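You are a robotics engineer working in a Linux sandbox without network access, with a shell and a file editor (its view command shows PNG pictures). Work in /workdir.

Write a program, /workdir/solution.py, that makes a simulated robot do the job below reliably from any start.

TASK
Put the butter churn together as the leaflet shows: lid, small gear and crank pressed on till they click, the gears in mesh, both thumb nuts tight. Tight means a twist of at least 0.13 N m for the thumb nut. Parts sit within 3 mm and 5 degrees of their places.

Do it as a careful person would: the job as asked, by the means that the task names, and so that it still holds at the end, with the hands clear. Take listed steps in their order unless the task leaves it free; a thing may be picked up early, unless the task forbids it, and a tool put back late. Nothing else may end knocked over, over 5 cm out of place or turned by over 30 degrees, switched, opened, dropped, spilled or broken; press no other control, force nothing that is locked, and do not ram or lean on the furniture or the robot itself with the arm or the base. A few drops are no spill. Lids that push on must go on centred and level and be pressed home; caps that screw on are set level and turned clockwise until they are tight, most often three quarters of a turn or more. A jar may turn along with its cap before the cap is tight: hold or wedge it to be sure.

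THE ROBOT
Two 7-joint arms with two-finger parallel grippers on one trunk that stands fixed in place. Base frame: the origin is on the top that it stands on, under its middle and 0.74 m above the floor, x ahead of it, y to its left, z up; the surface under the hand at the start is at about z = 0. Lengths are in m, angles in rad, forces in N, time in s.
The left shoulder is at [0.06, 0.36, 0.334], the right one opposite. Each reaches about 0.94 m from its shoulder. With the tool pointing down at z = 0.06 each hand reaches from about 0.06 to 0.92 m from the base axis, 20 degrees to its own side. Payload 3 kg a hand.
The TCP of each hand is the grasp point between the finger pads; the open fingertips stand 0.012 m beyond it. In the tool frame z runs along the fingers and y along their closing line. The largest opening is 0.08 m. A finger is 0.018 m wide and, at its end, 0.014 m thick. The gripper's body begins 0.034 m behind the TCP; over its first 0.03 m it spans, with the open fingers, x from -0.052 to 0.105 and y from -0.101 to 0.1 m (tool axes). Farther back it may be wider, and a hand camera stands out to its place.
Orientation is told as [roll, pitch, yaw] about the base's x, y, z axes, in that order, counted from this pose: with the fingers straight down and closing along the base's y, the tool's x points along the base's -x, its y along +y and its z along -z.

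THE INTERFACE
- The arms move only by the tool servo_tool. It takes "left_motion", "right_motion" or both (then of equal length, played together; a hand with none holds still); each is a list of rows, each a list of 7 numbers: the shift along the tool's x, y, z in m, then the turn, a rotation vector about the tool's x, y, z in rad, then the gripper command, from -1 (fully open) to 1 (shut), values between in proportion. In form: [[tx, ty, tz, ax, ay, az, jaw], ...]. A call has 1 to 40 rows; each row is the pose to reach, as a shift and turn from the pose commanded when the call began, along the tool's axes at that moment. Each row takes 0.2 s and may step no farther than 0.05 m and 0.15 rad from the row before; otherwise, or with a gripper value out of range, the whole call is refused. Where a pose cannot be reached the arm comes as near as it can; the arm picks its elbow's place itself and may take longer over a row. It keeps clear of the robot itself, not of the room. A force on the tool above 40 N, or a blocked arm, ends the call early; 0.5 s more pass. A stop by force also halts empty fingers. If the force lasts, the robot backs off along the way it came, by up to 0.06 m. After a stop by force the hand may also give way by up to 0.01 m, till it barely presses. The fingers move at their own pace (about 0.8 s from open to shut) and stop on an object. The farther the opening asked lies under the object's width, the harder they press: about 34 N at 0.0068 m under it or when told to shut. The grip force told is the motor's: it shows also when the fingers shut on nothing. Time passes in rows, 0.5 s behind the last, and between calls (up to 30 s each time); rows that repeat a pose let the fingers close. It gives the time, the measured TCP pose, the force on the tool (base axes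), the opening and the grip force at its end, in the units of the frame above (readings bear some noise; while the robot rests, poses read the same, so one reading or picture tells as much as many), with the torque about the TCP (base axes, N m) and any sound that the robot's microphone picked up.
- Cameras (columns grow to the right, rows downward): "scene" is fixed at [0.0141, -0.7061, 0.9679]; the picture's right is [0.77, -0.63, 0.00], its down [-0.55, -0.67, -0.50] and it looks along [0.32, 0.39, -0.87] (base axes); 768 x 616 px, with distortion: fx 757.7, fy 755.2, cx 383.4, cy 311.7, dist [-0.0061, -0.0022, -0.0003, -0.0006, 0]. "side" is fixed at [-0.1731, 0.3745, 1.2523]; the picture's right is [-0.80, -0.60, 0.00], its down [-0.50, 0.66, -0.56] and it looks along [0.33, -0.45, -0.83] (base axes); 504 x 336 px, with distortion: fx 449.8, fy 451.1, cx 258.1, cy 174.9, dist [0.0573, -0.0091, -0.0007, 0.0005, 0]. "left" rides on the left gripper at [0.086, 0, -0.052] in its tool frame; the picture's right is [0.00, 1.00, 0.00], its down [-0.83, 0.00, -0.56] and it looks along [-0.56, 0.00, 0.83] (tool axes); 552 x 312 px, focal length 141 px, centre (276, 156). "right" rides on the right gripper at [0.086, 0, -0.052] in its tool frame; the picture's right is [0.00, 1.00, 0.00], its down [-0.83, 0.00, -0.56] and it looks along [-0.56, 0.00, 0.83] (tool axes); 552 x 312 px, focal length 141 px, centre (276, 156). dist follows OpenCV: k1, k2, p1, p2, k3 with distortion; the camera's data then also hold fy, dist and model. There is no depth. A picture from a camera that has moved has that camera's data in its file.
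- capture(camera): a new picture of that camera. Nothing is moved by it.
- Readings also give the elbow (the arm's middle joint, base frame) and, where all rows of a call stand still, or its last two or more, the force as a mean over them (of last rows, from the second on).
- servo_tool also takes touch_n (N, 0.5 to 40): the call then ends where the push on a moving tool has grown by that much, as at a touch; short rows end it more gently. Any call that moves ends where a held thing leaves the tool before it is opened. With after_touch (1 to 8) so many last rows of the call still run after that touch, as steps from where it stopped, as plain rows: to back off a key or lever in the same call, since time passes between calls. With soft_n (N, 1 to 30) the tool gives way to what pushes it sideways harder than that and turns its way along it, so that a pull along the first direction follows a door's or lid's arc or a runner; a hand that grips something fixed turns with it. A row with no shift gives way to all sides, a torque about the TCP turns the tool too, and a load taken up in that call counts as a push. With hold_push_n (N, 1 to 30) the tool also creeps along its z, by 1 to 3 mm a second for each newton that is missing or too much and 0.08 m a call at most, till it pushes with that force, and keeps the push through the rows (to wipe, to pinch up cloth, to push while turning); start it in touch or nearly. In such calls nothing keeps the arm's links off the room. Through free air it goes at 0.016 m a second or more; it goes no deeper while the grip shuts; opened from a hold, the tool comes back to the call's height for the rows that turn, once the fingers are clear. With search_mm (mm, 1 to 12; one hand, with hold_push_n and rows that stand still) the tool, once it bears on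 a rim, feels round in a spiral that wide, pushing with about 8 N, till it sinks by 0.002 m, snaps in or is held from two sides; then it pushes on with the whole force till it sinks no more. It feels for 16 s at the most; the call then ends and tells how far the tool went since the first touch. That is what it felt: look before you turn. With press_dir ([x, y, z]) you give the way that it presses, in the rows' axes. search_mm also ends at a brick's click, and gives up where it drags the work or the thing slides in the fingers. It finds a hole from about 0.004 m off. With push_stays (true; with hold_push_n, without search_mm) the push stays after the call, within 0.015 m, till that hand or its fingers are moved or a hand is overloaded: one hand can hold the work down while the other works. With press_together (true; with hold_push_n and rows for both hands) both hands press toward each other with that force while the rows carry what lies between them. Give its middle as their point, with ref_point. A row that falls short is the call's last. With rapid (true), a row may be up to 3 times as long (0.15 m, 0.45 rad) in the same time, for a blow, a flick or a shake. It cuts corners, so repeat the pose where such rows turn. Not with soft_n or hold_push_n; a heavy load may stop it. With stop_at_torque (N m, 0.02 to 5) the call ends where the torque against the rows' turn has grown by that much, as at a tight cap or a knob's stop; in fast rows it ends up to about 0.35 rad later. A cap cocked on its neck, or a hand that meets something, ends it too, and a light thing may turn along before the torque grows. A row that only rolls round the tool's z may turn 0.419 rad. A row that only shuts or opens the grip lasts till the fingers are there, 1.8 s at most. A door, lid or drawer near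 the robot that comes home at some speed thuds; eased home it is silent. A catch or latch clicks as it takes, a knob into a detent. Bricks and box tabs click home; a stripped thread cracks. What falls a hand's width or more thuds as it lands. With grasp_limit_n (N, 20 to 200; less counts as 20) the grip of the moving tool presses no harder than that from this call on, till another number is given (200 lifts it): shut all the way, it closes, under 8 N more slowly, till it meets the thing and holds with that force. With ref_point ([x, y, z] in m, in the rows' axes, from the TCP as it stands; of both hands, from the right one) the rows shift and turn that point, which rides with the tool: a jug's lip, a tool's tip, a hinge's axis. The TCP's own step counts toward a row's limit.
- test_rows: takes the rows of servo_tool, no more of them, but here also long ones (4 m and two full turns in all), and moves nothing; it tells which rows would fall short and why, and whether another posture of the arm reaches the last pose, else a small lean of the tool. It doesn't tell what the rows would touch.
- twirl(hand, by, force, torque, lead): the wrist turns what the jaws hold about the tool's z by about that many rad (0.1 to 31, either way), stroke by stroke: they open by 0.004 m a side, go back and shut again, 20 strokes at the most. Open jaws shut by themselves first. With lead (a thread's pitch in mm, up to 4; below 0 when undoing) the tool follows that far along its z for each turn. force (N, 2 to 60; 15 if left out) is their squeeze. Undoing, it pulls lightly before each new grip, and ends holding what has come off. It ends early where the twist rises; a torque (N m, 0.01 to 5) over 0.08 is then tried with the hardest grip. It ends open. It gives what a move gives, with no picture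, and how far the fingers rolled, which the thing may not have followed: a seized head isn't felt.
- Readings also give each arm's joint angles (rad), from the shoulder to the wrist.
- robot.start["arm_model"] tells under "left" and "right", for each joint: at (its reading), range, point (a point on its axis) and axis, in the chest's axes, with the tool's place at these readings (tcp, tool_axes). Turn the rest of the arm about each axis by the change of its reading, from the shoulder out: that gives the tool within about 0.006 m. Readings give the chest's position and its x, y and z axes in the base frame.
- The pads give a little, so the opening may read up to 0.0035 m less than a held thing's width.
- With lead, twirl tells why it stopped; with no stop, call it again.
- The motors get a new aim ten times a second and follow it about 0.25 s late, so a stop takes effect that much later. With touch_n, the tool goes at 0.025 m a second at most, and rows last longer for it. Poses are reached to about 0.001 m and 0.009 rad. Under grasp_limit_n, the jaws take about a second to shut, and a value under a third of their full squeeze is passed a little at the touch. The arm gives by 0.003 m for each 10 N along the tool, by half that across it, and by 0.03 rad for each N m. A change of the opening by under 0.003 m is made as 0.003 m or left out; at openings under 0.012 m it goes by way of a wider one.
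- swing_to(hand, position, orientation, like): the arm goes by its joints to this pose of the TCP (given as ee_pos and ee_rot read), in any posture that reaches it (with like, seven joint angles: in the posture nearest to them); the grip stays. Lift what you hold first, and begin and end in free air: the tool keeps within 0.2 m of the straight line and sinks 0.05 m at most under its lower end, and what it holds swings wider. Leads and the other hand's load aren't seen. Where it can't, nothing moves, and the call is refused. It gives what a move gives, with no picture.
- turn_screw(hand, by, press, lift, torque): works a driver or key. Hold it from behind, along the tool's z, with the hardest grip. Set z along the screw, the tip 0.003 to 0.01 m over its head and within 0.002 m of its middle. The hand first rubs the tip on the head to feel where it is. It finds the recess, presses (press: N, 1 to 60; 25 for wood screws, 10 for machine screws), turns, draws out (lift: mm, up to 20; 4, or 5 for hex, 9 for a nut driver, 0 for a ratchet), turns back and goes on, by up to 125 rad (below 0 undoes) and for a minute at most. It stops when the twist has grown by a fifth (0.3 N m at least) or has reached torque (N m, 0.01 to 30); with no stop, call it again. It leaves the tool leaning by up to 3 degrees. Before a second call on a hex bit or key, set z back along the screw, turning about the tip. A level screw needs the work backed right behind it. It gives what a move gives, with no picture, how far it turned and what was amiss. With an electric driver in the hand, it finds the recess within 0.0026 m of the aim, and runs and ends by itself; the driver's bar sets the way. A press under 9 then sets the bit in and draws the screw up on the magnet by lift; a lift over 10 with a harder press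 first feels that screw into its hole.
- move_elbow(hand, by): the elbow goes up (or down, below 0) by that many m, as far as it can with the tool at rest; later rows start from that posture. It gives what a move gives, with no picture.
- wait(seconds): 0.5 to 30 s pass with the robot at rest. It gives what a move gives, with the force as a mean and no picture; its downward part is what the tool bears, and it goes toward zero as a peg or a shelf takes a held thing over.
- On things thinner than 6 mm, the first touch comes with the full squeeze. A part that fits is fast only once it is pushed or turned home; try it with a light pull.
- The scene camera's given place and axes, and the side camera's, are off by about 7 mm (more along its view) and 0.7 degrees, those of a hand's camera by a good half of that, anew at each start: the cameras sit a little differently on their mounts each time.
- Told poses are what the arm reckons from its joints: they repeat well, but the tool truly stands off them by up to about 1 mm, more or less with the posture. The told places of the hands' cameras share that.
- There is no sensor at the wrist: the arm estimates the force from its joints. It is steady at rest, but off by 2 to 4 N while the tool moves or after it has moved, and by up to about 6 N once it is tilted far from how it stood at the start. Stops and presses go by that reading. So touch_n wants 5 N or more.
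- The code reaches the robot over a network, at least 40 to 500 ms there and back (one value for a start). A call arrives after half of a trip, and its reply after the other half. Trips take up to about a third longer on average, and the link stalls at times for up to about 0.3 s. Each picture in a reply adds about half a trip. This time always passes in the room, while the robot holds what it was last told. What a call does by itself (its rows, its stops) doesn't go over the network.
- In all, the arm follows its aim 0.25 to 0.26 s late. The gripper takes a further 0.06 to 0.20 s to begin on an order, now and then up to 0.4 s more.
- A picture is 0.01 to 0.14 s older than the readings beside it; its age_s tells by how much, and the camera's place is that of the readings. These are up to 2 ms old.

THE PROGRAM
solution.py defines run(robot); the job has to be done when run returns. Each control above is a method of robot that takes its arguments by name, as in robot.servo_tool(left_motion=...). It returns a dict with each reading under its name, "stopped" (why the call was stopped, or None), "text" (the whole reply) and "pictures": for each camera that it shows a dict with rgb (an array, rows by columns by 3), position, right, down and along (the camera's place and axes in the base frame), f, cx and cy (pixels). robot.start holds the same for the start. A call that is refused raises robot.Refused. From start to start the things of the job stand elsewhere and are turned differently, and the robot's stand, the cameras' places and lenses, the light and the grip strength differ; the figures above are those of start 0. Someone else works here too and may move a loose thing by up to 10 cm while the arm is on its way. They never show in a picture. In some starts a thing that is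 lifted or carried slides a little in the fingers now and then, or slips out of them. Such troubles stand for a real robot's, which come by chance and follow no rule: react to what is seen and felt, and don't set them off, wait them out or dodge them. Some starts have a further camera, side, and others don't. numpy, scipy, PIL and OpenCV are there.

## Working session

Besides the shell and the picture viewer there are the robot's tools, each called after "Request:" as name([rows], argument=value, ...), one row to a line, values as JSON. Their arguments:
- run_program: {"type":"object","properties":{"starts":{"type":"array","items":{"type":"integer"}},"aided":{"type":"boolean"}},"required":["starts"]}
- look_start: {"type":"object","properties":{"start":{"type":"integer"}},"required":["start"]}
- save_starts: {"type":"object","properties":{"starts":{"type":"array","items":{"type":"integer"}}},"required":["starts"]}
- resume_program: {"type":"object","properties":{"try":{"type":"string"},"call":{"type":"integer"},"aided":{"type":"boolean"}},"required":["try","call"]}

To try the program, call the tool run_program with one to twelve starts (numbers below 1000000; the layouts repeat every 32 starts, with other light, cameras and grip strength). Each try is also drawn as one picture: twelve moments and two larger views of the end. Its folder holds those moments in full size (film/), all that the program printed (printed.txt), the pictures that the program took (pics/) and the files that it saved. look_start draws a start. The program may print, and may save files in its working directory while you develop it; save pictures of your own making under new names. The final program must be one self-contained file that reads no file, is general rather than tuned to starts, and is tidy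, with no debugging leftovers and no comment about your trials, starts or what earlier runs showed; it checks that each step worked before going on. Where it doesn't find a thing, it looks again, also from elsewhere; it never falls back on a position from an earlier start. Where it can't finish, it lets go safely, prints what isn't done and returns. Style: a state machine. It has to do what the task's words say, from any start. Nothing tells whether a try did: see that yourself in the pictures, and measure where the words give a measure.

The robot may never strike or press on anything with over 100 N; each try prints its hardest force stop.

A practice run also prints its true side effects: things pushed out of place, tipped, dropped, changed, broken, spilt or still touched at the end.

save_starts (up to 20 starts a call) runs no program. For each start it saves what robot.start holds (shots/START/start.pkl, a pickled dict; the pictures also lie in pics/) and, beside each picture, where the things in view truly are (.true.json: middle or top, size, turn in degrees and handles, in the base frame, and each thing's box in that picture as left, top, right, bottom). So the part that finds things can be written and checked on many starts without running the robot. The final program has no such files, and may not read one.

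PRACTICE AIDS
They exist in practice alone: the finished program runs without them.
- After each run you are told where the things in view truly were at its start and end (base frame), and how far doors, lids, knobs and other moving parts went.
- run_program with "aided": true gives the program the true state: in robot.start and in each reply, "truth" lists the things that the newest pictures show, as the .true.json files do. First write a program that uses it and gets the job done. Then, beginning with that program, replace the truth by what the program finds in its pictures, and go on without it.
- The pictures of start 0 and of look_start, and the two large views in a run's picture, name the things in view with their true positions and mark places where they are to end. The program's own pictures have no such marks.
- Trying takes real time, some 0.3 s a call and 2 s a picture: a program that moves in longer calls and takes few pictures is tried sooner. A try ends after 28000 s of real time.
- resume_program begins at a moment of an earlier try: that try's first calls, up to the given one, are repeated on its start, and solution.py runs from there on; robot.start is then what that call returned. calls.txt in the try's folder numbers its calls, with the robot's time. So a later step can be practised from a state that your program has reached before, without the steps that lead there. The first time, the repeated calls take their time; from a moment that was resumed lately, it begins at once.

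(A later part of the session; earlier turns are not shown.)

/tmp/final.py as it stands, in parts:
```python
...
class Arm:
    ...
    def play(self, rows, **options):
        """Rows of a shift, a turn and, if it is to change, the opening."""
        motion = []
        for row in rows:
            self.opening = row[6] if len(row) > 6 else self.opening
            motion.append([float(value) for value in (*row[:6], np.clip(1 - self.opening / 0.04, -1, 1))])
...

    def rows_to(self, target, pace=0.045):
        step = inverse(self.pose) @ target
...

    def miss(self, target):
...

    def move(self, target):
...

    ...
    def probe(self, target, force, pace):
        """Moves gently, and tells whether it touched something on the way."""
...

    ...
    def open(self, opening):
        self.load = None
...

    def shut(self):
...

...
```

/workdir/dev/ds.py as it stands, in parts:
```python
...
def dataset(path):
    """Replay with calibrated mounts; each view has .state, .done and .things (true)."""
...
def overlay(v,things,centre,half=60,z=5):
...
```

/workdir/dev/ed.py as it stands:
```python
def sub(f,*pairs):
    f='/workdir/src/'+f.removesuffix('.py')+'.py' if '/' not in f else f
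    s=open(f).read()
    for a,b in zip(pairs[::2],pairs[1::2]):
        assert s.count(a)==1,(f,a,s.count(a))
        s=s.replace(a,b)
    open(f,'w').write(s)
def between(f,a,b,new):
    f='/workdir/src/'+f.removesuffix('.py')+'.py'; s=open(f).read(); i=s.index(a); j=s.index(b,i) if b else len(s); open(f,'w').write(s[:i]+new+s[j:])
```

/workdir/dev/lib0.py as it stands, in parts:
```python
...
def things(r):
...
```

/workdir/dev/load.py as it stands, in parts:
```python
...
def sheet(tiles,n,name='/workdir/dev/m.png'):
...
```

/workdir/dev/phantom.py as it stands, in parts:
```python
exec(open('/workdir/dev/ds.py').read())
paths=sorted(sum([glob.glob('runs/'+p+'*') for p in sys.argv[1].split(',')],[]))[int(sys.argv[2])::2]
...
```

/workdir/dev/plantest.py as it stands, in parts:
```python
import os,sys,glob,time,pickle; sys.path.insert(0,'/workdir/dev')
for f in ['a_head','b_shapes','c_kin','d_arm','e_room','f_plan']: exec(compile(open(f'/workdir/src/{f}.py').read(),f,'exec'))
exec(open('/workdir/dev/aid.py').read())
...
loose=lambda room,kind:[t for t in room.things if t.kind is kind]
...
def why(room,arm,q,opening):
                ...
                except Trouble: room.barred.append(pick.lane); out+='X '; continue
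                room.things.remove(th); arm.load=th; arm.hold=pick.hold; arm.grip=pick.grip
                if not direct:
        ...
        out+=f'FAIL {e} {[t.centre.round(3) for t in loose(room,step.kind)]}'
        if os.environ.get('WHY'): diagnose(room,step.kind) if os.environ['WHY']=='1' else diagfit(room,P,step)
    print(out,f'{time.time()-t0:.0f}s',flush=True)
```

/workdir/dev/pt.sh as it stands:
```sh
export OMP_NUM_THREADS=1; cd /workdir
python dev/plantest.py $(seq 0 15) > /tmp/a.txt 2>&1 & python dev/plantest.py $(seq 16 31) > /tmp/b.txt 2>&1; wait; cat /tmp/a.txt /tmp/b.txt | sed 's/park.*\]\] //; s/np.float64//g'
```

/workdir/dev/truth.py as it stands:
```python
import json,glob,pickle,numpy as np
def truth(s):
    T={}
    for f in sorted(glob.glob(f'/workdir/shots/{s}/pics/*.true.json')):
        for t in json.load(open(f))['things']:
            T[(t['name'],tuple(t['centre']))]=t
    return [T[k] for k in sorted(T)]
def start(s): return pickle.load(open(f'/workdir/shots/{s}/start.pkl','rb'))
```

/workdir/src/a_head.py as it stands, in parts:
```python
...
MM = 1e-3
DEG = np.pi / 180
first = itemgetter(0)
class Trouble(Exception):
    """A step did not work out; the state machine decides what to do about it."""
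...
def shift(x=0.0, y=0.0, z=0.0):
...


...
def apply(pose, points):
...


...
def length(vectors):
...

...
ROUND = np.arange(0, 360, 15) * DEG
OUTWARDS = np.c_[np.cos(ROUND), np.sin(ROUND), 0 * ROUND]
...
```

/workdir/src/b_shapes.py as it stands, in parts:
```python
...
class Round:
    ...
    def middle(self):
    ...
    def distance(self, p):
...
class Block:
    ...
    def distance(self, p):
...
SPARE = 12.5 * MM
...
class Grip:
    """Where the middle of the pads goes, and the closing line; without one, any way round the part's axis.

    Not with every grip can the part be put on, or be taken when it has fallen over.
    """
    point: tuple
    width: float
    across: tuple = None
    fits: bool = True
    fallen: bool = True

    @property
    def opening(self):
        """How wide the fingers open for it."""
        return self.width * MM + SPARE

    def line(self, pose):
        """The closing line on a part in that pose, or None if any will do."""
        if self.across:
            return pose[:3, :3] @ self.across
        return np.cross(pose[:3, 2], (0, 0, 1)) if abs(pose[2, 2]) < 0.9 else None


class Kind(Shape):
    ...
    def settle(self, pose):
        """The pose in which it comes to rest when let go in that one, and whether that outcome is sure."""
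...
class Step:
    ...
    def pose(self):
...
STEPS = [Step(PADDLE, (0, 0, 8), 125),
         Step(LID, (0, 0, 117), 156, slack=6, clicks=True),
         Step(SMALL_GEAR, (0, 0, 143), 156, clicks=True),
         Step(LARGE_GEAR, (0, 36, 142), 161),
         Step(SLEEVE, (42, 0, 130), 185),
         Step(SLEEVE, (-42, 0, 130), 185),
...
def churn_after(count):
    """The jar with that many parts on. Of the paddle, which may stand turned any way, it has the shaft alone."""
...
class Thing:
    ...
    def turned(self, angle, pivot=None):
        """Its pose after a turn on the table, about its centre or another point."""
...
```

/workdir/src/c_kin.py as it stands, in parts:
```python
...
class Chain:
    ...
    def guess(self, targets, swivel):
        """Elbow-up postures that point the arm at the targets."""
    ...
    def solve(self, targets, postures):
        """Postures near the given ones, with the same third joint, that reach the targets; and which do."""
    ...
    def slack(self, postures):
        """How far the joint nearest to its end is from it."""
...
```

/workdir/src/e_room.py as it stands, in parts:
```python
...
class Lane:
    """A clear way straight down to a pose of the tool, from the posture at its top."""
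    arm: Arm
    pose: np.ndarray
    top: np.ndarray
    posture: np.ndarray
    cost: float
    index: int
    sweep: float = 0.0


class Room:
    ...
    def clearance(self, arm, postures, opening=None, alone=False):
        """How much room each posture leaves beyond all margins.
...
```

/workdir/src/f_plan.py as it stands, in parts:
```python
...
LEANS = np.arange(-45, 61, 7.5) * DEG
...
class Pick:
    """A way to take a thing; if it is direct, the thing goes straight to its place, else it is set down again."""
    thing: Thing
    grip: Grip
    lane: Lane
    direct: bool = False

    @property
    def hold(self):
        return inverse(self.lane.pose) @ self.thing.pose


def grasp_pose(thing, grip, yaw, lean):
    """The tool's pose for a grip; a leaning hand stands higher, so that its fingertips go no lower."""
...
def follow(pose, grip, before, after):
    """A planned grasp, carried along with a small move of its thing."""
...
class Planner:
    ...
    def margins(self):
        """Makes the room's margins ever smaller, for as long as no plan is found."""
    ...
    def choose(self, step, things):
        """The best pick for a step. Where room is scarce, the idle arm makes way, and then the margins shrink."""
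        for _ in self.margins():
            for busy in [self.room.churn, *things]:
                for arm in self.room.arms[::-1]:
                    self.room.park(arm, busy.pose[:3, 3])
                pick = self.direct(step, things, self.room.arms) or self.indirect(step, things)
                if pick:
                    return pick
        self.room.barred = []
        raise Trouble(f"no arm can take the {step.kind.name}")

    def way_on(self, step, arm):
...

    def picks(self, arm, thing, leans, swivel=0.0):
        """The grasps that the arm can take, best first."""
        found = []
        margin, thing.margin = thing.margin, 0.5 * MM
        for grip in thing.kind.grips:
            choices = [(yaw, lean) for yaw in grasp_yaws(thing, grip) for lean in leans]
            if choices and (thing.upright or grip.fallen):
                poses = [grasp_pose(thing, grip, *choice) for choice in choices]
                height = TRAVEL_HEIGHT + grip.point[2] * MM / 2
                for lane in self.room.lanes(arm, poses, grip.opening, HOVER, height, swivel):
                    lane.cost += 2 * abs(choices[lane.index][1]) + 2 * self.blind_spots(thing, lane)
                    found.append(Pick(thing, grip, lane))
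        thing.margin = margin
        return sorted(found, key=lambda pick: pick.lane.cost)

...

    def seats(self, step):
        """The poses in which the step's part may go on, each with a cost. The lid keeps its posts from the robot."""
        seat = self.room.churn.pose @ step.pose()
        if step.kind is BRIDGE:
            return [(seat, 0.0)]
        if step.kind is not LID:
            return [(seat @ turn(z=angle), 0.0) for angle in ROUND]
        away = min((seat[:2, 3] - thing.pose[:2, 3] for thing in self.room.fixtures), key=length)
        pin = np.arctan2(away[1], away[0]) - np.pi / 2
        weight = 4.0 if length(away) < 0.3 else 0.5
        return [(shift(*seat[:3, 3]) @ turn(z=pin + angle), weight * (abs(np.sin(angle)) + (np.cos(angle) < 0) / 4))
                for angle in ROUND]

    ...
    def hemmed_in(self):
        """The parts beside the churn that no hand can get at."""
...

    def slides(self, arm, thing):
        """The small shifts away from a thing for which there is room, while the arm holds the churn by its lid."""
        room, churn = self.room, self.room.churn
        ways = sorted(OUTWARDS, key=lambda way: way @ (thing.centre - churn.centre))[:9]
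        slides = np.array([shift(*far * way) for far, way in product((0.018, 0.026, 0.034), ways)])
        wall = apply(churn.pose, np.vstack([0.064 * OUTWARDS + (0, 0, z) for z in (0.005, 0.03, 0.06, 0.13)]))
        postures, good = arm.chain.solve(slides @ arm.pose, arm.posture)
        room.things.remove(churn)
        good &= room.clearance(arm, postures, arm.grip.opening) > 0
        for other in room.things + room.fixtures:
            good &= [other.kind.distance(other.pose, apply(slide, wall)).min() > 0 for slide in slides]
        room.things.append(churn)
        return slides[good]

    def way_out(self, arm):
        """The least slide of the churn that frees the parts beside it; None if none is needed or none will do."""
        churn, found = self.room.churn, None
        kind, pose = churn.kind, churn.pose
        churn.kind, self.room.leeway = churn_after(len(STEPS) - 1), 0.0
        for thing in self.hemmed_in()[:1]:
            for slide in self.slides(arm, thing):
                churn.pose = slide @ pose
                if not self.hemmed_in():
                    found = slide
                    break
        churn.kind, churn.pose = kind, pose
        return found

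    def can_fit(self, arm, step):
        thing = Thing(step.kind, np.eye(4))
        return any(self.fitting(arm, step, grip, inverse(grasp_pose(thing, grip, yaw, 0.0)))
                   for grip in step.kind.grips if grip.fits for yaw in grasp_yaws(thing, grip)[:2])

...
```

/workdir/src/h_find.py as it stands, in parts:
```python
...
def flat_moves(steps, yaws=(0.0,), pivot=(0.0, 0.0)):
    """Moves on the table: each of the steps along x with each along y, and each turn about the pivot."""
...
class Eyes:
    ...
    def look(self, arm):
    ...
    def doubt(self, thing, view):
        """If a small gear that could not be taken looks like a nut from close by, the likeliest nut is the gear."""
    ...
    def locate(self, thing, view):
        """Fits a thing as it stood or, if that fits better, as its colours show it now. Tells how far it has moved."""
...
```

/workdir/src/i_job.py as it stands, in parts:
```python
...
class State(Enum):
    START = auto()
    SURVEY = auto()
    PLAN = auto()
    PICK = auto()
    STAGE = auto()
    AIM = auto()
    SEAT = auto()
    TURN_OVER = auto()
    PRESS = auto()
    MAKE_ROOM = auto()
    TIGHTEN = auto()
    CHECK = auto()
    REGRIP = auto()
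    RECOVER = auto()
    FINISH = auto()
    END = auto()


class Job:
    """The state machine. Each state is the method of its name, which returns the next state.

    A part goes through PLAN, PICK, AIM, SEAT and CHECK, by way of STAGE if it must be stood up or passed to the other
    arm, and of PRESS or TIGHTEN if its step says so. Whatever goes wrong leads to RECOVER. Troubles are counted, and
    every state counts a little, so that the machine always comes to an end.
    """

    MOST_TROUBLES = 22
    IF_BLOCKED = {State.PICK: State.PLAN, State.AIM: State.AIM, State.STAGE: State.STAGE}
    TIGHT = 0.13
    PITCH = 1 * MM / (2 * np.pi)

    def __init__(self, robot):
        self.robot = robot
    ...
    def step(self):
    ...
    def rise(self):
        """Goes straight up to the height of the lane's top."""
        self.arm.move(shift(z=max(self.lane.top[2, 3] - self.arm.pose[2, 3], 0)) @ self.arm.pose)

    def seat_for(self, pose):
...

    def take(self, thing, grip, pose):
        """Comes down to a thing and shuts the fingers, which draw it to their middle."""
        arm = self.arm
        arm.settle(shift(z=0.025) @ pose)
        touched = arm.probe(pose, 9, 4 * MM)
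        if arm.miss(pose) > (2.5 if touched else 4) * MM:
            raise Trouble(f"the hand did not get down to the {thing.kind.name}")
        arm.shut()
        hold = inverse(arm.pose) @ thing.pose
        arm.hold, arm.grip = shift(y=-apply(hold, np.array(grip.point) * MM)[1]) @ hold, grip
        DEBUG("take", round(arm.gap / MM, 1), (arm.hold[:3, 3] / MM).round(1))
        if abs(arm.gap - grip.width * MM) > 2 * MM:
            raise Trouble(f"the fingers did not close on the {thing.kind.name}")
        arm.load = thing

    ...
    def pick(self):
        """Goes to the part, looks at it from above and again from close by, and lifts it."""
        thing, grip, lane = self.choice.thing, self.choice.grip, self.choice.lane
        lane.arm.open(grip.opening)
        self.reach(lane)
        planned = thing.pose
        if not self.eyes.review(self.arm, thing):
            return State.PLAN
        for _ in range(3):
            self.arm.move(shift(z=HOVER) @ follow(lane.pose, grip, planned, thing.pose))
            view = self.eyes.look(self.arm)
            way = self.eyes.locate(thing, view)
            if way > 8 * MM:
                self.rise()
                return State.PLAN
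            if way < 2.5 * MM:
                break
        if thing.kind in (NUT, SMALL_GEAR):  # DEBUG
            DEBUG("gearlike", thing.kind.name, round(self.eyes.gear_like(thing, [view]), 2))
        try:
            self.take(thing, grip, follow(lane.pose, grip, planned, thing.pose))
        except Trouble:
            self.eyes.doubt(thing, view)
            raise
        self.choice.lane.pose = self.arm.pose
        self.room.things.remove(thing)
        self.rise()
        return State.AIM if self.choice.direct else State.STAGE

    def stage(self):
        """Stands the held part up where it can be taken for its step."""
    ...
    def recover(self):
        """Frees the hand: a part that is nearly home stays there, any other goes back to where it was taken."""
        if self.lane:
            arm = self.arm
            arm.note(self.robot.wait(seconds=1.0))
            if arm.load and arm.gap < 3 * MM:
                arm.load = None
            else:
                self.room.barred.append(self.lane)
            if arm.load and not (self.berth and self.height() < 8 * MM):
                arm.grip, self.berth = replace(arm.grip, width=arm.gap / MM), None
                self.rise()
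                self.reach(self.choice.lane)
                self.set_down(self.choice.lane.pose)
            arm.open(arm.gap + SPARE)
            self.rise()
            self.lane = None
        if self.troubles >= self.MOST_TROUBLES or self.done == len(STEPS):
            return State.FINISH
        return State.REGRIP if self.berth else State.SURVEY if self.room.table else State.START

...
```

```bash
cd /workdir; export OMP_NUM_THREADS=1; cat dev/aid.py; python - <<'E'
exec(open('/workdir/dev/ed.py').read())
sub('i_job','''        """Goes straight up to the height of the lane's top."""
        self.arm.move(shift(z=max(self.lane.top[2, 3] - self.arm.pose[2, 3], 0)) @ self.arm.pose)
''','''        """Goes straight up to the height of the lane's top. Where the robot's own body bars that, it edges away."""
        arm = self.arm
        for _ in range(4):
            top = shift(z=max(self.lane.top[2, 3] - arm.pose[2, 3], 0)) @ arm.pose
            arm.play(arm.rows_to(top))
            if arm.miss(top) < 0.015:
                return
            poses = flat_moves((0, -3 * MM, 3 * MM), (0, -0.25, 0.25), arm.pose[:2, 3]) @ arm.pose
            postures, _ = arm.chain.solve(shift(z=0.025) @ poses, arm.posture)
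            arm.play(arm.rows_to(poses[self.room.clearance(arm, postures).argmax()]))
        raise Trouble(f"the {arm.name} arm does not get up")
''',
'''            arm.open(arm.gap + SPARE)
''','''            arm.open(arm.opening or arm.gap + SPARE)
''')
E
time RND=1 timeout 570 bash dev/pt.sh | grep -E "FAIL|LOOP|Error|nor" | cut -c1-330
```

```text
NAMES={'small gear':SMALL_GEAR,'thumb nut':NUT,'black sleeve':SLEEVE,'large gear':LARGE_GEAR,'gear bridge':BRIDGE,'butter churn crank':CRANK,'butter churn lid':LID,'maple paddle':PADDLE,'butter churn jar':JAR,'butter churn leaflet':LEAFLET}
BOX={JAR:(0,0,62.5),PADDLE:(0,0,74),LID:(0,0,34),SMALL_GEAR:(0,0,8),LARGE_GEAR:(0,0,28.5),SLEEVE:(0,0,16),BRIDGE:(0,20.5,4.5),NUT:(0,0,6.5),CRANK:(29.5,0,19.5)}
def true_thing(t):
    k=NAMES[t['name']]; c=t['centre']; R=turn(z=t['yaw']*DEG)
    if k is LEAFLET: return Thing(k,shift(c[0],c[1])@R@shift(y=-0.0965)@turn(x=-36*DEG),0.006)
    p=shift(*c)@R@turn(x=t['tilt']*DEG if t['tilt']>20 else 0)@shift(*-np.array(BOX[k])*MM)
    if t['tilt']<=20 and p[2,3]<0.002: p[2,3]=0
    return Thing(k,p)
noroute left [((7.5), 'other', 38), ((17.0), 'pedR', 74), ((79.8), 'churn', 23)] [((12.4), 'pedL', 17), ((24.8), 'mast', 83), ((45.3), 'wall0', 8)] [ 0.89  0.35  0.5   1.79 -0.19  1.05 -0.24] [ 2.4  -0.65  0.    2.94 -0.91  1.11 -0.99]
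noroute left [((7.5), 'other', 38), ((17.0), 'pedR', 74), ((79.8), 'churn', 23)] [((6.8), 'pedL', 16), ((12.7), 'mast', 83), ((82.4), 'sleeve', 22)] [ 0.89  0.35  0.5   1.79 -0.19  1.05 -0.24] [ 2.22 -0.21  0.    2.95 -1.2   0.7  -0.64]
noroute left [((7.5), 'other', 38), ((17.0), 'pedR', 74), ((79.8), 'churn', 23)] [((12.6), 'pedL', 17), ((13.6), 'mast', 83), ((43.0), 'sleeve', 22)] [ 0.89  0.35  0.5   1.79 -0.19  1.05 -0.24] [ 2.14 -0.06  0.    2.94 -1.69  0.58 -0.44]
noroute left [((7.5), 'other', 38), ((17.0), 'pedR', 74), ((79.8), 'churn', 23)] [((31.6), 'mast', 30), ((33.2), 'pedL', 83), ((42.8), 'sleeve', 31)] [ 0.89  0.35  0.5   1.79 -0.19  1.05 -0.24] [ 1.94 -0.04  0.    2.88 -2.37  0.26 -3.57]
noroute left [((7.5), 'other', 38), ((17.0), 'pedR', 74), ((79.8), 'churn', 23)] [((14.7), 'mast', 83), ((19.2), 'pedL', 16), ((43.0), 'sleeve', 22)] [ 0.89  0.35  0.5   1.79 -0.19  1.05 -0.24] [ 2.07 -0.07  0.    2.95 -2.05  0.49 -0.39]
noroute left [((7.5), 'other', 38), ((17.0), 'pedR', 74), ((79.8), 'churn', 23)] [((18.1), 'mast', 83), ((42.1), 'pedL', 16), ((43.0), 'sleeve', 22)] [ 0.89  0.35  0.5   1.79 -0.19  1.05 -0.24] [ 2.02 -0.07  0.    2.94 -2.44  0.42 -0.29]
1: *90padL~(30,-44:18) padL lidL<3,1> smaL *0larL *0sleR~(15,13:1)<2,2> sleL X X X X X X LOOP  29s
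3: *112FAIL no arm can take the paddle [array([0.152, 0.052, 0.031])] 2s
8: *0padL lidL *180smaR~(-8,47:130) smaR~(-0,34:90) smaR~(37,-27:25)<2,2> smaR *112FAIL no arm can take the large gear [array([ 0.158, -0.242,  0.015])] 6s
17: padL lidR *124FAIL no arm can take the small gear [array([ 0.343, -0.05 ,  0.011])] 2s
20: *0padR *0lidR smaL~(7,7:0) smaL *112FAIL no arm can take the large gear [array([ 0.207, -0.07 ,  0.015])] 6s
real	2m44.277s
user	5m12.900s
sys	0m0.643s
```

```bash
cd /workdir; export OMP_NUM_THREADS=1; cat dev/rests.py; cat runs/0[123]*/printed.txt | grep "no longer held" | sed 's/ is no longer.*//' | sort | uniq -c; ls -d runs/0[23]* | wc -l
```

```text
import sys,glob,collections,numpy as np
sys.path.insert(0,'/workdir/dev')
from show import entries
res=collections.defaultdict(list)
for p in sorted(sum([glob.glob(f'/workdir/runs/{k}_*') for k in sys.argv[1].split(',')],[])):
    st=None; lost=None; seen={}; old={}; cur={}; pos=None
    for n,name,kw,r in entries(p):
        if name=='note':
            if r[1]=='state':
                if r[2]=='RECOVER' and st in('PICK','AIM','STAGE') and gap<0.06 and held: lost=r[3]; seen={}; old=dict(cur); at=(st,pos)
                if st=='SURVEY' and lost is not None:
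                    nm=['paddle','lid','small gear','large gear','sleeve','sleeve','bridge','nut','nut','crank'][lost]
                    c=[t for k,t in seen.items() if nm in k[0] and not any(k2[0]==k[0] and np.abs(np.subtract(k2[1],k[1])).max()<0.002 for k2 in first) and (t['centre'][2]<0.14 or nm not in('sleeve','nut'))]
                    if c: t=c[0]; res[nm].append(f"t{t.get('tilt',0):.0f}z{t['centre'][2]*1e3:.0f}d{np.linalg.norm(np.subtract(t['centre'],at[1])[:2])*100:.0f}")
                    else: res[nm].append('?'+p[-11:])
                    lost=None
                st=r[2]
                if st=='PLAN': held=False
            if r[1]=='take': held=True; first=dict(cur)
        else:
            for t in r.get('truth') or []:
                k=(t['name'],tuple(np.round(t['centre'],3))); cur[k]=t
                if st=='SURVEY': seen[k]=t
            if 'left_motion' in kw or 'right_motion' in kw or 'hand' in kw:
                s='left' if 'left_motion' in kw or kw.get('hand')=='left' else 'right'; gap=r[s+'_finger_gap']; pos=r[s+'_ee_pos']
for k,v in res.items(): print(k,len(v),' '.join(v))
      1 aim: the bridge
      2 aim: the thumb nut
      4 pick: the bridge
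      2 pick: the crank
      6 pick: the large gear
      4 pick: the lid
      4 pick: the paddle
      4 pick: the small gear
      5 pick: the thumb nut
      2 recover: the bridge
      3 stage: the crank
      1 stage: the lid
      2 stage: the sleeve
      2 stage: the small gear
      3 stage: the thumb nut
64
```

```bash
cd /workdir; export OMP_NUM_THREADS=1; timeout 500 python dev/rests.py 018,019,020,021,022,023,024,025,026,027,028,029,030,033; grep -c "no longer" runs/0[23]*/printed.txt | cut -d: -f2 | sort | uniq -c; grep -h "left\b.*held\|held thing" runs/0[23]*/printed.txt | sort | uniq -c
```

```text
lid 5 t0z34d0 t0z34d1 t0z34d2 ?26_start140 ?29_start202
paddle 15 t0z74d1 ?023_start71 t0z74d14 ?27_start132 ?27_start144 t0z74d0 ?27_start148 ?27_start148 t0z74d13 t0z74d13 ?27_start159 t0z74d33 t0z74d1 t0z74d2 t0z74d1
bridge 5 t0z5d1 ?29_start117 t0z5d16 t0z5d3 t180z5d7
nut 24 ?022_start60 t90z13d23 ?024_start90 ?26_start117 ?27_start132 ?27_start132 ?27_start132 ?27_start144 ?27_start144 ?27_start144 ?27_start148 ?27_start148 ?27_start155 ?27_start155 ?27_start156 ?27_start156 ?27_start159 ?27_start159 ?29_start117 t0z7d1 t180z7d4 t180z7d7 t180z7d5 t0z7d0
small gear 19 ?023_start75 ?023_start75 ?023_start75 ?023_start75 ?023_start75 ?023_start75 ?023_start75 t0z8d2 ?26_start109 t90z13d39 t0z8d4 t127z11d4 ?27_start155 ?27_start156 t91z13d11 ?27_start159 ?27_start159 t124z11d4 ?33_start222
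crank 5 t0z20d3 t0z20d1 t109z12d9 t82z12d10 t87z11d6
sleeve 3 t90z8d11 ?27_start148 t90z8d10
large gear 6 t0z29d5 t0z29d2 t0z29d3 t0z29d2 t113z16d9 t113z16d8
     46 0
      5 1
      5 2
      4 3
      2 4
      2 5
```

```bash
cd /workdir; export OMP_NUM_THREADS=1; cat > dev/t39.py <<'E'
exec(open('/workdir/dev/ds.py').read())
tiles=[]
for path in sys.argv[1].split(','):
  R=dataset(glob.glob('runs/'+path+'*')[0])
  for v in R.views:
    b=[t for t in v.truth or [] if t['name']=='gear bridge']
    if b and v.done==6 and v.state in('PICK','AIM') :
        c=np.array(b[0]['centre']); d=length(c-v.pose[:3,3])
        if d<0.19:
            half=int(0.062/d*141)+4
            im=overlay(v,[],c,half,6); im=cv2.resize(im,(330,330),interpolation=cv2.INTER_AREA); cv2.putText(im,f"{v.n} {v.state} t{b[0]['tilt']:.0f}",(3,14),0,0.5,(255,255,255),1); tiles.append(im)
sheet(tiles[:15],5)
E
timeout 300 python dev/t39.py 033_start224
```

```text
(no output)
```

View /workdir/dev/m.png

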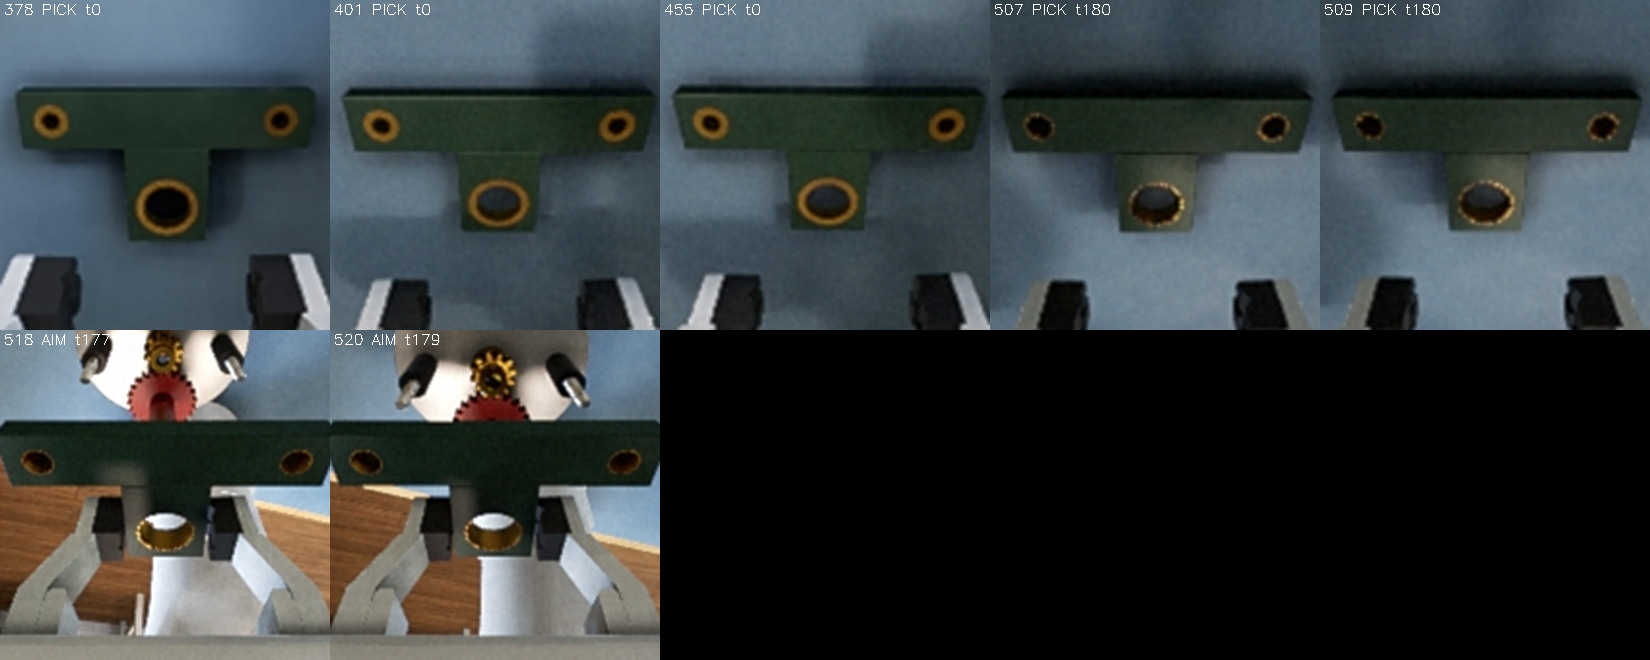

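```bash
cd /workdir; export OMP_NUM_THREADS=1; cp -r src dev/src_033; python - <<'E'
exec(open('/workdir/dev/ed.py').read())
sub('b_shapes','''    Not with every grip can the part be put on, or be taken when it has fallen over.
    """''','''    Not with every grip can the part be put on, or be taken when it has fallen over. A rough grip is a mere pinch
    from any side, of a part that is no wider than that.
    """''',
'''    fallen: bool = True
''','''    fallen: bool = True
    rough: bool = False
''',
'''        if self.across:
            return pose[:3, :3] @ self.across
''','''        if self.rough:
            return None
        if self.across:
            return pose[:3, :3] @ self.across
''')
sub('f_plan','''    """A way to take a thing; if it is direct, the thing goes straight to its place, else it is set down again."""
''','''    """A way to take a thing. It goes straight to its place if direct; else it is set down again, or only slid."""
''','''    direct: bool = False
''','''    direct: bool = False
    slide: np.ndarray = None
''',
'''        self.room.barred = []
        raise Trouble(f"no arm can take the {step.kind.name}")
''','''        for _ in self.margins():
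            pick = self.tug(things)
            if pick:
                return pick
        self.room.barred = []
        raise Trouble(f"no arm can take the {step.kind.name}")
''',
'''    def picks(self, arm, thing, leans, swivel=0.0):''','''    def picks(self, arm, thing, leans, swivel=0.0, grips=()):''',
'''        for grip in thing.kind.grips:
            choices''','''        for grip in grips or thing.kind.grips:
            choices''',
'''    def seats(self, step):''','''    def tug(self, things):
        """The narrowest pinch with which one of the parts can be slid well towards an open place."""
        for width, thing, arm in product((20, 35, 50, 65), things, self.room.arms):
            grips = [replace(grip, width=width, rough=True) for grip in thing.kind.grips]
            spots = self.spots([arm], 0.05)
            for pick in self.picks(arm, thing, LEANS[::2], grips=grips)[:8 * bool(spots)]:
                slides = self.slides(pick, OUTWARDS, np.arange(0.02, 0.13, 0.02))
                gains = cdist([thing.centre], spots).min() - cdist(thing.centre + slides[:, :3, 3], spots).min(1)
                if gains.max(initial=0) > 0.025:
                    return replace(pick, slide=slides[gains.argmax()])
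        return None

    def slides(self, pick, ways, distances):
        """The shifts over the table for which the hand and the thing in it have room all the way, shortest first."""
        room, thing, arm = self.room, pick.thing, pick.lane.arm
        slides = np.array([shift(*far * way) for far, way in product(distances, ways)])
        postures, good = arm.chain.solve(slides @ pick.lane.pose, pick.lane.posture)
        corners = apply(thing.pose, thing.kind.corners) + slides[:, None, :3, 3]
        room.things.remove(thing)
        good &= (arm.chain.slack(postures) > 0.07) & (room.clearance(arm, postures, pick.grip.opening) > 0)
        for other in room.things + room.fixtures:
            good &= other.kind.distance(other.pose, corners, 0.01).min(1) > 5 * MM
        room.things.append(thing)
        return slides[np.logical_and.accumulate(good.reshape(len(distances), -1)).ravel()]

    def seats(self, step):''')
between('f_plan','''    def slides(self, arm, thing):''','''    def can_fit(''','''    def way_out(self, arm):
        """The least slide of the held churn that frees the parts beside it; None if none is needed or none will do."""
        churn, found = self.room.churn, None
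        kind, pose = churn.kind, churn.pose
        held = Pick(churn, arm.grip, Lane(arm, arm.pose, arm.pose, arm.posture))
        churn.kind, self.room.leeway = churn_after(len(STEPS) - 1), 0.0
        for thing in self.hemmed_in()[:1]:
            ways = sorted(OUTWARDS, key=lambda way: way @ (thing.centre - churn.centre))[:9]
            for slide in self.slides(held, ways, (0.018, 0.026, 0.034)):
                churn.pose = slide @ pose
                if not self.hemmed_in():
                    found = slide
                    break
        churn.kind, churn.pose = kind, pose
        return found

''')
sub('e_room','''    cost: float
    index: int
''','''    cost: float = 0.0
    index: int = 0
''')
sub('dev/plantest.py'.join(['/workdir/','']),'''                room.things.remove(th); arm.load=th;''','''                if pick.slide is not None:
                    g=np.random.default_rng([s,k]); th.pose=pick.slide@th.turned(g.uniform(-1,1)*0.5,apply(th.pose,np.array(pick.grip.point)*MM)); out+=f'TUG{pick.grip.width}{arm.name[0]}{(pick.slide[:2,3]*1e3).round()}!{room.leeway*1e3:.0f} '; continue
                room.things.remove(th); arm.load=th;''')
E
RND=1 timeout 500 python dev/plantest.py 3 8 17 20 | cut -c1-500 | sed 's/park.*\]\] //'
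```

```text
3: *112TUG20r[ 71. -71.]!0 padR~(45,-45:23) padR lidL *124smaR~(-8,27:90) smaR~(-30,37:23) smaR *0larL~(-38,-37:0) larL sleL *0sleR~(-15,-14:0) sleR *0briL~(37,38:0) briL *90thuL[5.0] thuR~(37,38:90) thuR~(45,-28:18) thuR[5.2] *81craR~(-23,57:3) craR  13s
8: *0padL lidL *180smaR~(-8,47:130) smaR~(-0,34:90) smaR~(37,-27:25)<2,2> smaR *112FAIL no arm can take the large gear [array([ 0.158, -0.242,  0.015])] 6s
17: padL lidR *124TUG20l[71. 71.]!0 smaL~(-0,34:90) smaR~(7,10:90) smaR~(-30,36:20) smaR *0larL *90sleL sleR~(45,-36:5) sleR *0briL~(-0,4:1) briL *0thuR~(-23,-19:1) thuR[5.2] *180thuR~(45,-29:102) thuR~(45,-28:18) thuR[5.2] *81craR~(-30,55:0) craR  11s
20: *0padR *0lidR smaL~(7,7:0) smaL *112TUG20r[-85. -85.]!0 larL~(-30,70:13) larL sleL *90sleR~(-23,59:8) sleR *0briL thuL[5.0] *180thuR~(45,-28:107) thuR~(45,-28:18) thuR[5.2] *0craR  13s
```

```bash
cd /workdir; export OMP_NUM_THREADS=1; cat >> dev/plantest.py <<'E'
E
python - <<'E'
exec(open('/workdir/dev/ed.py').read())
sub('/workdir/dev/plantest.py','''        if os.environ.get('WHY'): diagnose''','''        if os.environ.get('TUG'):
            th=loose(room,step.kind)[0]; print('churn',room.churn.centre,'axis',th.pose[:3,2])
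            for w in (20,35,50,65):
                for arm in arms:
                    g=replace(th.kind.grips[0],width=w,rough=True); pk=P.picks(arm,th,LEANS[::2],grips=[g]); print(w,arm.name,len(pk),[len(P.slides(p,OUTWARDS,np.arange(0.02,0.13,0.02))) for p in pk[:8]])
                    R=[]; th.margin=0.0005
                    for yaw in ROUND:
                        for lean in LEANS[::2]:
                            T=grasp_pose(th,g,yaw,lean)[None]; q,ok=arm.chain.solve(T,arm.chain.guess(T,0))
                            if ok[0]: y=why(room,arm,q,g.opening); R.append((y[0][0],round(yaw/DEG),round(lean/DEG),round(float(arm.chain.slack(q)[0]),2),y))
                    for r in sorted(R,key=first)[::-1][:2]: print('    ',str(r[1:]).replace('np.float64',''))
        if os.environ.get('WHY'): diagnose''')
E
TUG=1 RND=1 timeout 500 python dev/plantest.py 8 | cut -c1-500 | sed 's/park.*\]\] //'
```

```text
churn [ 0.412   -0.145    0.09225] axis [ 0.65378228 -0.6527803  -0.38268343]
20 left 0 []
     (0, 45, 0.85, [((-1.6), 'large gear', 31), ((6.6), 'floor', 30), ((15.2), 'pedR', 52)])
     (180, -30, 0.94, [((-1.8), 'large gear', 22), ((3.8), 'pedR', 51), ((6.3), 'floor', 23)])
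20 right 0 []
     (0, 45, 0.11, [((-1.6), 'large gear', 31), ((6.6), 'floor', 30), ((15.2), 'pedR', 52)])
     (0, 60, 0.27, [((-5.1), 'floor', 81), ((-1.2), 'large gear', 31), ((-0.1), 'churn', 91)])
35 left 0 []
     (0, 45, 0.85, [((-0.6), 'large gear', 31), ((6.6), 'floor', 30), ((13.8), 'pedR', 23)])
     (180, -30, 0.94, [((-1.0), 'large gear', 24), ((3.8), 'pedR', 51), ((6.3), 'floor', 23)])
35 right 0 []
     (0, 45, 0.11, [((-0.6), 'large gear', 31), ((6.6), 'floor', 30), ((13.8), 'pedR', 23)])
     (15, 45, 0.13, [((-4.9), 'large gear', 33), ((6.6), 'floor', 30), ((16.5), 'churn', 91)])
50 left 0 []
     (180, -30, 0.94, [((-4.8), 'large gear', 22), ((3.8), 'pedR', 51), ((6.3), 'floor', 23)])
     (0, 30, 0.94, [((-4.8), 'large gear', 31), ((3.8), 'pedR', 52), ((6.3), 'floor', 30)])
50 right 0 []
     (0, 45, 0.11, [((-5.0), 'large gear', 31), ((6.6), 'floor', 30), ((9.4), 'pedR', 23)])
     (0, 60, 0.27, [((-5.1), 'floor', 81), ((-4.7), 'large gear', 31), ((-0.1), 'churn', 91)])
65 left 0 []
     (180, -30, 0.94, [((-0.4), 'large gear', 22), ((3.8), 'pedR', 51), ((6.3), 'floor', 23)])
     (0, 30, 0.94, [((-0.4), 'large gear', 31), ((3.8), 'pedR', 52), ((6.3), 'floor', 30)])
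65 right 0 []
     (0, 45, 0.11, [((-0.5), 'large gear', 31), ((5.2), 'pedR', 23), ((6.6), 'floor', 30)])
     (45, 45, 0.15, [((-3.3), 'large gear', 30), ((6.6), 'floor', 30), ((19.8), 'pedR', 83)])
8: *0padL lidL *180smaR~(-8,47:130) smaR~(-0,34:90) smaR~(37,-27:25)<2,2> smaR *112FAIL no arm can take the large gear [array([ 0.158, -0.242,  0.015])] 12s
```

```bash
cd /workdir; export OMP_NUM_THREADS=1; python - <<'E'
exec(open('/workdir/dev/ed.py').read())
sub('f_plan','''            grips = [replace(grip, width=width, rough=True) for grip in thing.kind.grips]
''','''            grips = [Grip((s.low + s.high) / 2 / MM, width, rough=True) for s in thing.kind.solids if s.colour]
''')
sub('i_job','''    STAGE = auto()
''','''    DRAG = auto()
    STAGE = auto()
''',
'''    def take(self, thing, grip, pose):
        """Comes down to a thing and shuts the fingers, which draw it to their middle."""
        arm = self.arm
        arm.settle(shift(z=0.025) @ pose)
        touched = arm.probe(pose, 9, 4 * MM)
        if arm.miss(pose) > (2.5 if touched else 4) * MM:
            raise Trouble(f"the hand did not get down to the {thing.kind.name}")
        arm.shut()
''','''    def pinch(self, thing, pose):
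        """Comes down to a thing and shuts the fingers, which draw it to their middle."""
        arm = self.arm
        arm.settle(shift(z=0.025) @ pose)
        touched = arm.probe(pose, 9, 4 * MM)
        if arm.miss(pose) > (2.5 if touched else 4) * MM:
            raise Trouble(f"the hand did not get down to the {thing.kind.name}")
        arm.shut()

    def take(self, thing, grip, pose):
        """Pinches a thing, and makes sure that it is held by that grip."""
        arm = self.arm
        self.pinch(thing, pose)
''',
'''        try:
            self.take(thing, grip, follow(lane.pose, grip, planned, thing.pose))
        except Trouble:
            self.eyes.doubt(thing, view)
            raise
        self.choice.lane.pose = self.arm.pose
        self.room.things.remove(thing)
        self.rise()
        return State.AIM if self.choice.direct else State.STAGE
''','''        lane.pose = follow(lane.pose, grip, planned, thing.pose)
        if grip.rough:
            return State.DRAG
        try:
            self.take(thing, grip, lane.pose)
        except Trouble:
            self.eyes.doubt(thing, view)
            raise
        self.room.things.remove(thing)
        self.rise()
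        return State.AIM if self.choice.direct else State.STAGE

    def drag(self):
        """Slides a part that can't be taken where it is into the open, and looks how it lies there."""
        arm, thing, pose = self.arm, self.choice.thing, self.lane.pose
        self.pinch(thing, pose)
        arm.probe(self.choice.slide @ pose, 12, 5 * MM)
        thing.pose = shift(*(arm.pose - pose)[:2, 3]) @ thing.pose
        arm.open(self.choice.grip.opening)
        self.rise()
        self.eyes.locate(thing, self.eyes.look(arm))
        return State.PLAN
''',
'''    A part goes through PLAN, PICK, AIM, SEAT and CHECK, by way of STAGE if it must be stood up or passed to the other
    arm, and of PRESS or TIGHTEN if its step says so. Whatever goes wrong leads to RECOVER. Troubles are counted, and
    every state counts a little, so that the machine always comes to an end.
''','''    A part goes through PLAN, PICK, AIM, SEAT and CHECK, by way of DRAG if it is hard to get at, of STAGE if it must be
    stood up or passed to the other arm, and of PRESS or TIGHTEN if its step says so. Whatever goes wrong leads to
    RECOVER. Troubles are counted, and every state counts a little, so that the machine always comes to an end.
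''')
E
for r in 1 2; do RND=$r timeout 280 bash dev/pt.sh > /tmp/pt$r.txt; grep -E "FAIL|LOOP|Error|TUG" /tmp/pt$r.txt | cut -c1-400; done
```

```text
1: *90padL~(30,-44:18) padL lidL<3,1> smaL *0larL *0sleR~(15,13:1)<2,2> sleL X X X X X X LOOP  29s
3: *112TUG20r[116. -31.]!0 padR~(45,-45:23) padR lidL *124smaR~(-8,27:90) smaR~(-30,37:23) smaR *0larL~(-38,-37:0) larL sleL *0sleR~(-15,-14:0) sleR *0briL~(37,38:0) briL *90thuL[5.0] thuR~(37,38:90) thuR~(45,-28:18) thuR[5.2] *81craR~(-23,57:3) craR  14s
8: *0padL lidL *180smaR~(-8,47:130) smaR~(-0,34:90) smaR~(37,-27:25)<2,2> smaR *112TUG35l[85. 85.]!0 X X X X X LOOP  38s
17: padL lidR *124TUG20l[87. 50.]!0 smaL~(45,11:90) smaL~(-23,42:28) smaL *0larL *90sleL sleR~(45,-36:5) sleR *0briL~(-0,4:1) briL *0thuR~(-23,-19:1) thuR[5.2] *180thuR~(45,-29:102) thuR~(45,-28:18) thuR[5.2] *81craR~(-30,55:0) craR  11s
20: *0padR *0lidR smaL~(7,7:0) smaL *112TUG20l[ 31. 116.]!0 larR~(45,-43:25) larR sleL *90sleR~(-23,59:8) sleR *0briL thuL[5.0] *180thuR~(45,-28:107) thuR~(45,-28:18) thuR[5.2] *0craR  13s
1: *0padR~(-0,-2:1) padL lidL<3,1> smaL larL *0sleR~(15,13:1)<2,2> sleL *90X X FAIL no clear way for the right arm [] 34s
3: *0padL lidL smaR *112TUG50l[-40.   0.]!0 larL~(7,7:112) larL~(-0,72:40) larL *0sleL *0sleL~(45,46:0)<2,2> sleL briL thuL[5.0] thuL~(30,31:0) thuL[5.2] *81craR~(45,-35:0) craR  11s
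8: *112TUG20l[ 60. 104.]!0 padR~(-0,22:90) padR~(-0,75:15) padR lidR *0smaR *0larR~(52,57:0) larR *0sleR sleL *0briL~(37,42:0) briL *180thuL~(-15,-10:0) thuL[5.0] thuR~(45,-28:102) thuR~(15,-30:45) thuR[5.0] *0craR~(-8,-3:0) craR  12s
9: padL *0lidR smaL *0larL *0sleL *0sleL *0briL~(45,43:0) briL thuR[3.9] *0thuL~(45,43:0) X X X X X LOOP  40s
12: *0padL *0SLIDE[-25.   7.] lidL smaL~(45,42:1) smaL larR *0sleR *90FAIL no arm can take the sleeve [array([0.485, 0.045, 0.008])] 13s
21: *0padR~(-0,0:1) padL *0lidL smaL *112larR~(22,-45:45) larL *90sleL<2,2> sleL~(-23,-22:90) sleR~(45,-37:8) sleL *0briL~(7,8:1) briL *90thuR~(-0,0:1) thuL[4.2] TUG20l[35. 20.]!0 thuL~(-15,-2:90)<1,3> thuR~(-30,44:18) thuL[4.2] *0craR~(-0,0:1) craL  19s
22: padL~(37,35:1) padL lidR *124smaR~(7,-27:92) smaR~(45,-25:23) smaR *112TUG35l[116.  31.]!0 X X X X X LOOP  63s
```

```bash
cd /workdir; export OMP_NUM_THREADS=1; grep -B3 -E "^(8):" /tmp/pt1.txt | cut -c1-300; grep -B3 -E "^(1|9|22):" /tmp/pt2.txt | cut -c1-300; TUG=1 RND=2 timeout 500 python dev/plantest.py 12 | cut -c1-300 | sed 's/park.*\]\] //'
```

```text
5: padL lidL smaR *0larR sleR sleL~(7,5:0) sleL *0briR thuL[5.0] thuL~(30,28:0) thuL[5.0]<2,2> *81craR~(45,-36:3) craR  6s
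6: padL lidL *0smaL larL *0sleL sleR~(-8,-10:0) sleR briL<2,2>!6 thuR~(22,20:0) thuL[5.2] thuL~(37,35:1) thuL[5.0] *0craR  8s
7: padL<2,2> lidL smaL<2,2> larL~(-15,-14:0) larL sleL sleL *0briR~(30,31:1) briL *180thuR~(7,8:1) thuL[5.0] thuR~(45,-29:105) thuR~(45,-29:18) thuL[3.9] *81craR~(-30,52:1) craL  13s
8: *0padL lidL *180smaR~(-8,47:130) smaR~(-0,34:90) smaR~(37,-27:25)<2,2> smaR *112TUG35l[85. 85.]!0 X X X X X LOOP  38s
noroute left [((11.4), 'other', 38), ((25.8), 'pedR', 74), ((80.7), 'churn', 23)] [((0.8), 'mast', 35), ((39.6), 'sleeve', 30), ((57.3), 'floor', 81)] [ 0.9   0.37  0.5   1.77 -0.2   1.06 -0.48] [ 2.42  0.29  0.    2.59 -1.    1.04 -0.28]
noroute left [((11.4), 'other', 38), ((25.8), 'pedR', 74), ((80.7), 'churn', 23)] [((0.8), 'mast', 35), ((39.6), 'sleeve', 30), ((57.3), 'floor', 81)] [ 0.9   0.37  0.5   1.77 -0.2   1.06 -0.48] [ 1.8   0.35  0.6   2.57 -1.13  1.2  -0.2 ]
noroute right [((0.8), 'mast', 35), ((57.3), 'floor', 81), ((72.4), 'pedL', 38)] [((117.0), 'churn', 0), ((188.7), 'leaflet', 83), ((193.3), 'pedR', 15)] [ 2.71  0.73 -0.6   1.98 -0.11  1.32 -0.56] [ 0.53 -0.15  0.    2.45  0.1   1.   -2.67]
1: *0padR~(-0,-2:1) padL lidL<3,1> smaL larL *0sleR~(15,13:1)<2,2> sleL *90X X FAIL no clear way for the right arm [] 34s
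--
6: padL lidL *0smaL *0larL *90sleL sleR~(-15,-17:90)<2,2> sleR~(45,-36:8) sleR *0briR~(45,43:1) briL thuL~(37,35:1) thuL[5.0] *0thuR~(22,20:0) thuR[5.0] *81craR~(45,-36:3) craR  17s
7: *90padR~(45,-44:0) padL lidL smaL<2,2> larL~(-15,-14:0) larL *0sleL sleL~(-23,-22:0) sleL *0briR~(15,16:1) briL thuR~(7,8:1) thuL[5.0] thuR~(22,23:1) thuL[5.0] *81craR~(45,-35:0) craL  15s
8: *112TUG20l[ 60. 104.]!0 padR~(-0,22:90) padR~(-0,75:15) padR lidR *0smaR *0larR~(52,57:0) larR *0sleR sleL *0briL~(37,42:0) briL *180thuL~(-15,-10:0) thuL[5.0] thuR~(45,-28:102) thuR~(15,-30:45) thuR[5.0] *0craR~(-8,-3:0) craR  12s
9: padL *0lidR smaL *0larL *0sleL *0sleL *0briL~(45,43:0) briL thuR[3.9] *0thuL~(45,43:0) X X X X X LOOP  40s
--
19: *0padR *0lidL *90smaR~(-30,41:18) smaR *112larL~(45,-44:25) larL sleL *90sleR~(37,36:90)<3,2> sleR~(-23,58:10) sleR *0briL thuL~(15,14:1) thuL[5.2] *180thuR~(45,-29:107) thuR~(15,-29:45) thuR[5.0] *81craR~(-30,50:1) craR  11s
20: padR lidR *180smaL~(-23,32:125) smaL~(7,41:90) smaL~(-30,44:15) smaL larL sleL *0sleR *0briL thuL[5.0] thuR[5.0] *0craR~(22,22:0) craR  10s
21: *0padR~(-0,0:1) padL *0lidL smaL *112larR~(22,-45:45) larL *90sleL<2,2> sleL~(-23,-22:90) sleR~(45,-37:8) sleL *0briL~(7,8:1) briL *90thuR~(-0,0:1) thuL[4.2] TUG20l[35. 20.]!0 thuL~(-15,-2:90)<1,3> thuR~(-30,44:18) thuL[4.2] *0craR~(-0,0:1) craL  19s
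22: padL~(37,35:1) padL lidR *124smaR~(7,-27:92) smaR~(45,-25:23) smaR *112TUG35l[116.  31.]!0 X X X X X LOOP  63s
churn [0.37188593 0.0147293  0.09915   ] axis [-9.81663926e-01 -1.90619875e-01  6.12323400e-17]
20 left 1 [2]
     (330, 30, 1.01, [((-3.6), 'churn', 83), ((0.2), 'leaflet', 51), ((1.1), 'sleeve', 30)])
     (240, -15, 0.79, [((-8.6), 'churn', 18), ((-8.4), 'leaflet', 65), ((-1.9), 'sleeve', 31)])
20 right 1 [2]
     (330, 30, 1.01, [((-3.6), 'churn', 83), ((0.2), 'leaflet', 51), ((1.1), 'sleeve', 30)])
     (240, -15, 0.32, [((-8.3), 'leaflet', 65), ((-5.1), 'churn', 20), ((-1.8), 'sleeve', 31)])
35 left 1 [2]
     (330, 30, 1.01, [((-3.6), 'churn', 83), ((0.2), 'leaflet', 51), ((4.2), 'floor', 30)])
     (240, -15, 0.79, [((-8.6), 'churn', 18), ((-8.4), 'leaflet', 65), ((3.0), 'sleeve', 31)])
35 right 1 [2]
     (330, 30, 1.01, [((-3.6), 'churn', 83), ((0.2), 'leaflet', 51), ((4.2), 'floor', 22)])
     (240, -15, 0.32, [((-8.3), 'leaflet', 65), ((-5.1), 'churn', 20), ((3.0), 'sleeve', 31)])
50 left 1 [2]
     (330, 30, 1.01, [((-3.6), 'churn', 83), ((0.2), 'leaflet', 51), ((4.2), 'floor', 30)])
     (240, -15, 0.79, [((-8.6), 'churn', 18), ((-8.4), 'leaflet', 65), ((3.3), 'floor', 23)])
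50 right 1 [2]
     (330, 30, 1.01, [((-3.6), 'churn', 83), ((0.2), 'leaflet', 51), ((4.2), 'floor', 22)])
     (240, -15, 0.32, [((-8.3), 'leaflet', 65), ((-5.1), 'churn', 20), ((3.3), 'floor', 23)])
65 left 1 [1]
     (330, 30, 1.01, [((-3.6), 'churn', 83), ((0.2), 'leaflet', 51), ((4.2), 'floor', 30)])
     (240, -15, 0.79, [((-8.6), 'churn', 18), ((-8.4), 'leaflet', 65), ((3.3), 'floor', 23)])
65 right 1 [1]
     (330, 30, 1.01, [((-3.6), 'churn', 83), ((0.2), 'leaflet', 51), ((4.2), 'floor', 22)])
     (240, -15, 0.32, [((-8.3), 'leaflet', 65), ((-5.1), 'churn', 20), ((3.3), 'floor', 23)])
12: *0padL *0SLIDE[-25.   7.] lidL smaL~(45,42:1) smaL larR *0sleR *90FAIL no arm can take the sleeve [array([0.485, 0.045, 0.008])] 16s
```

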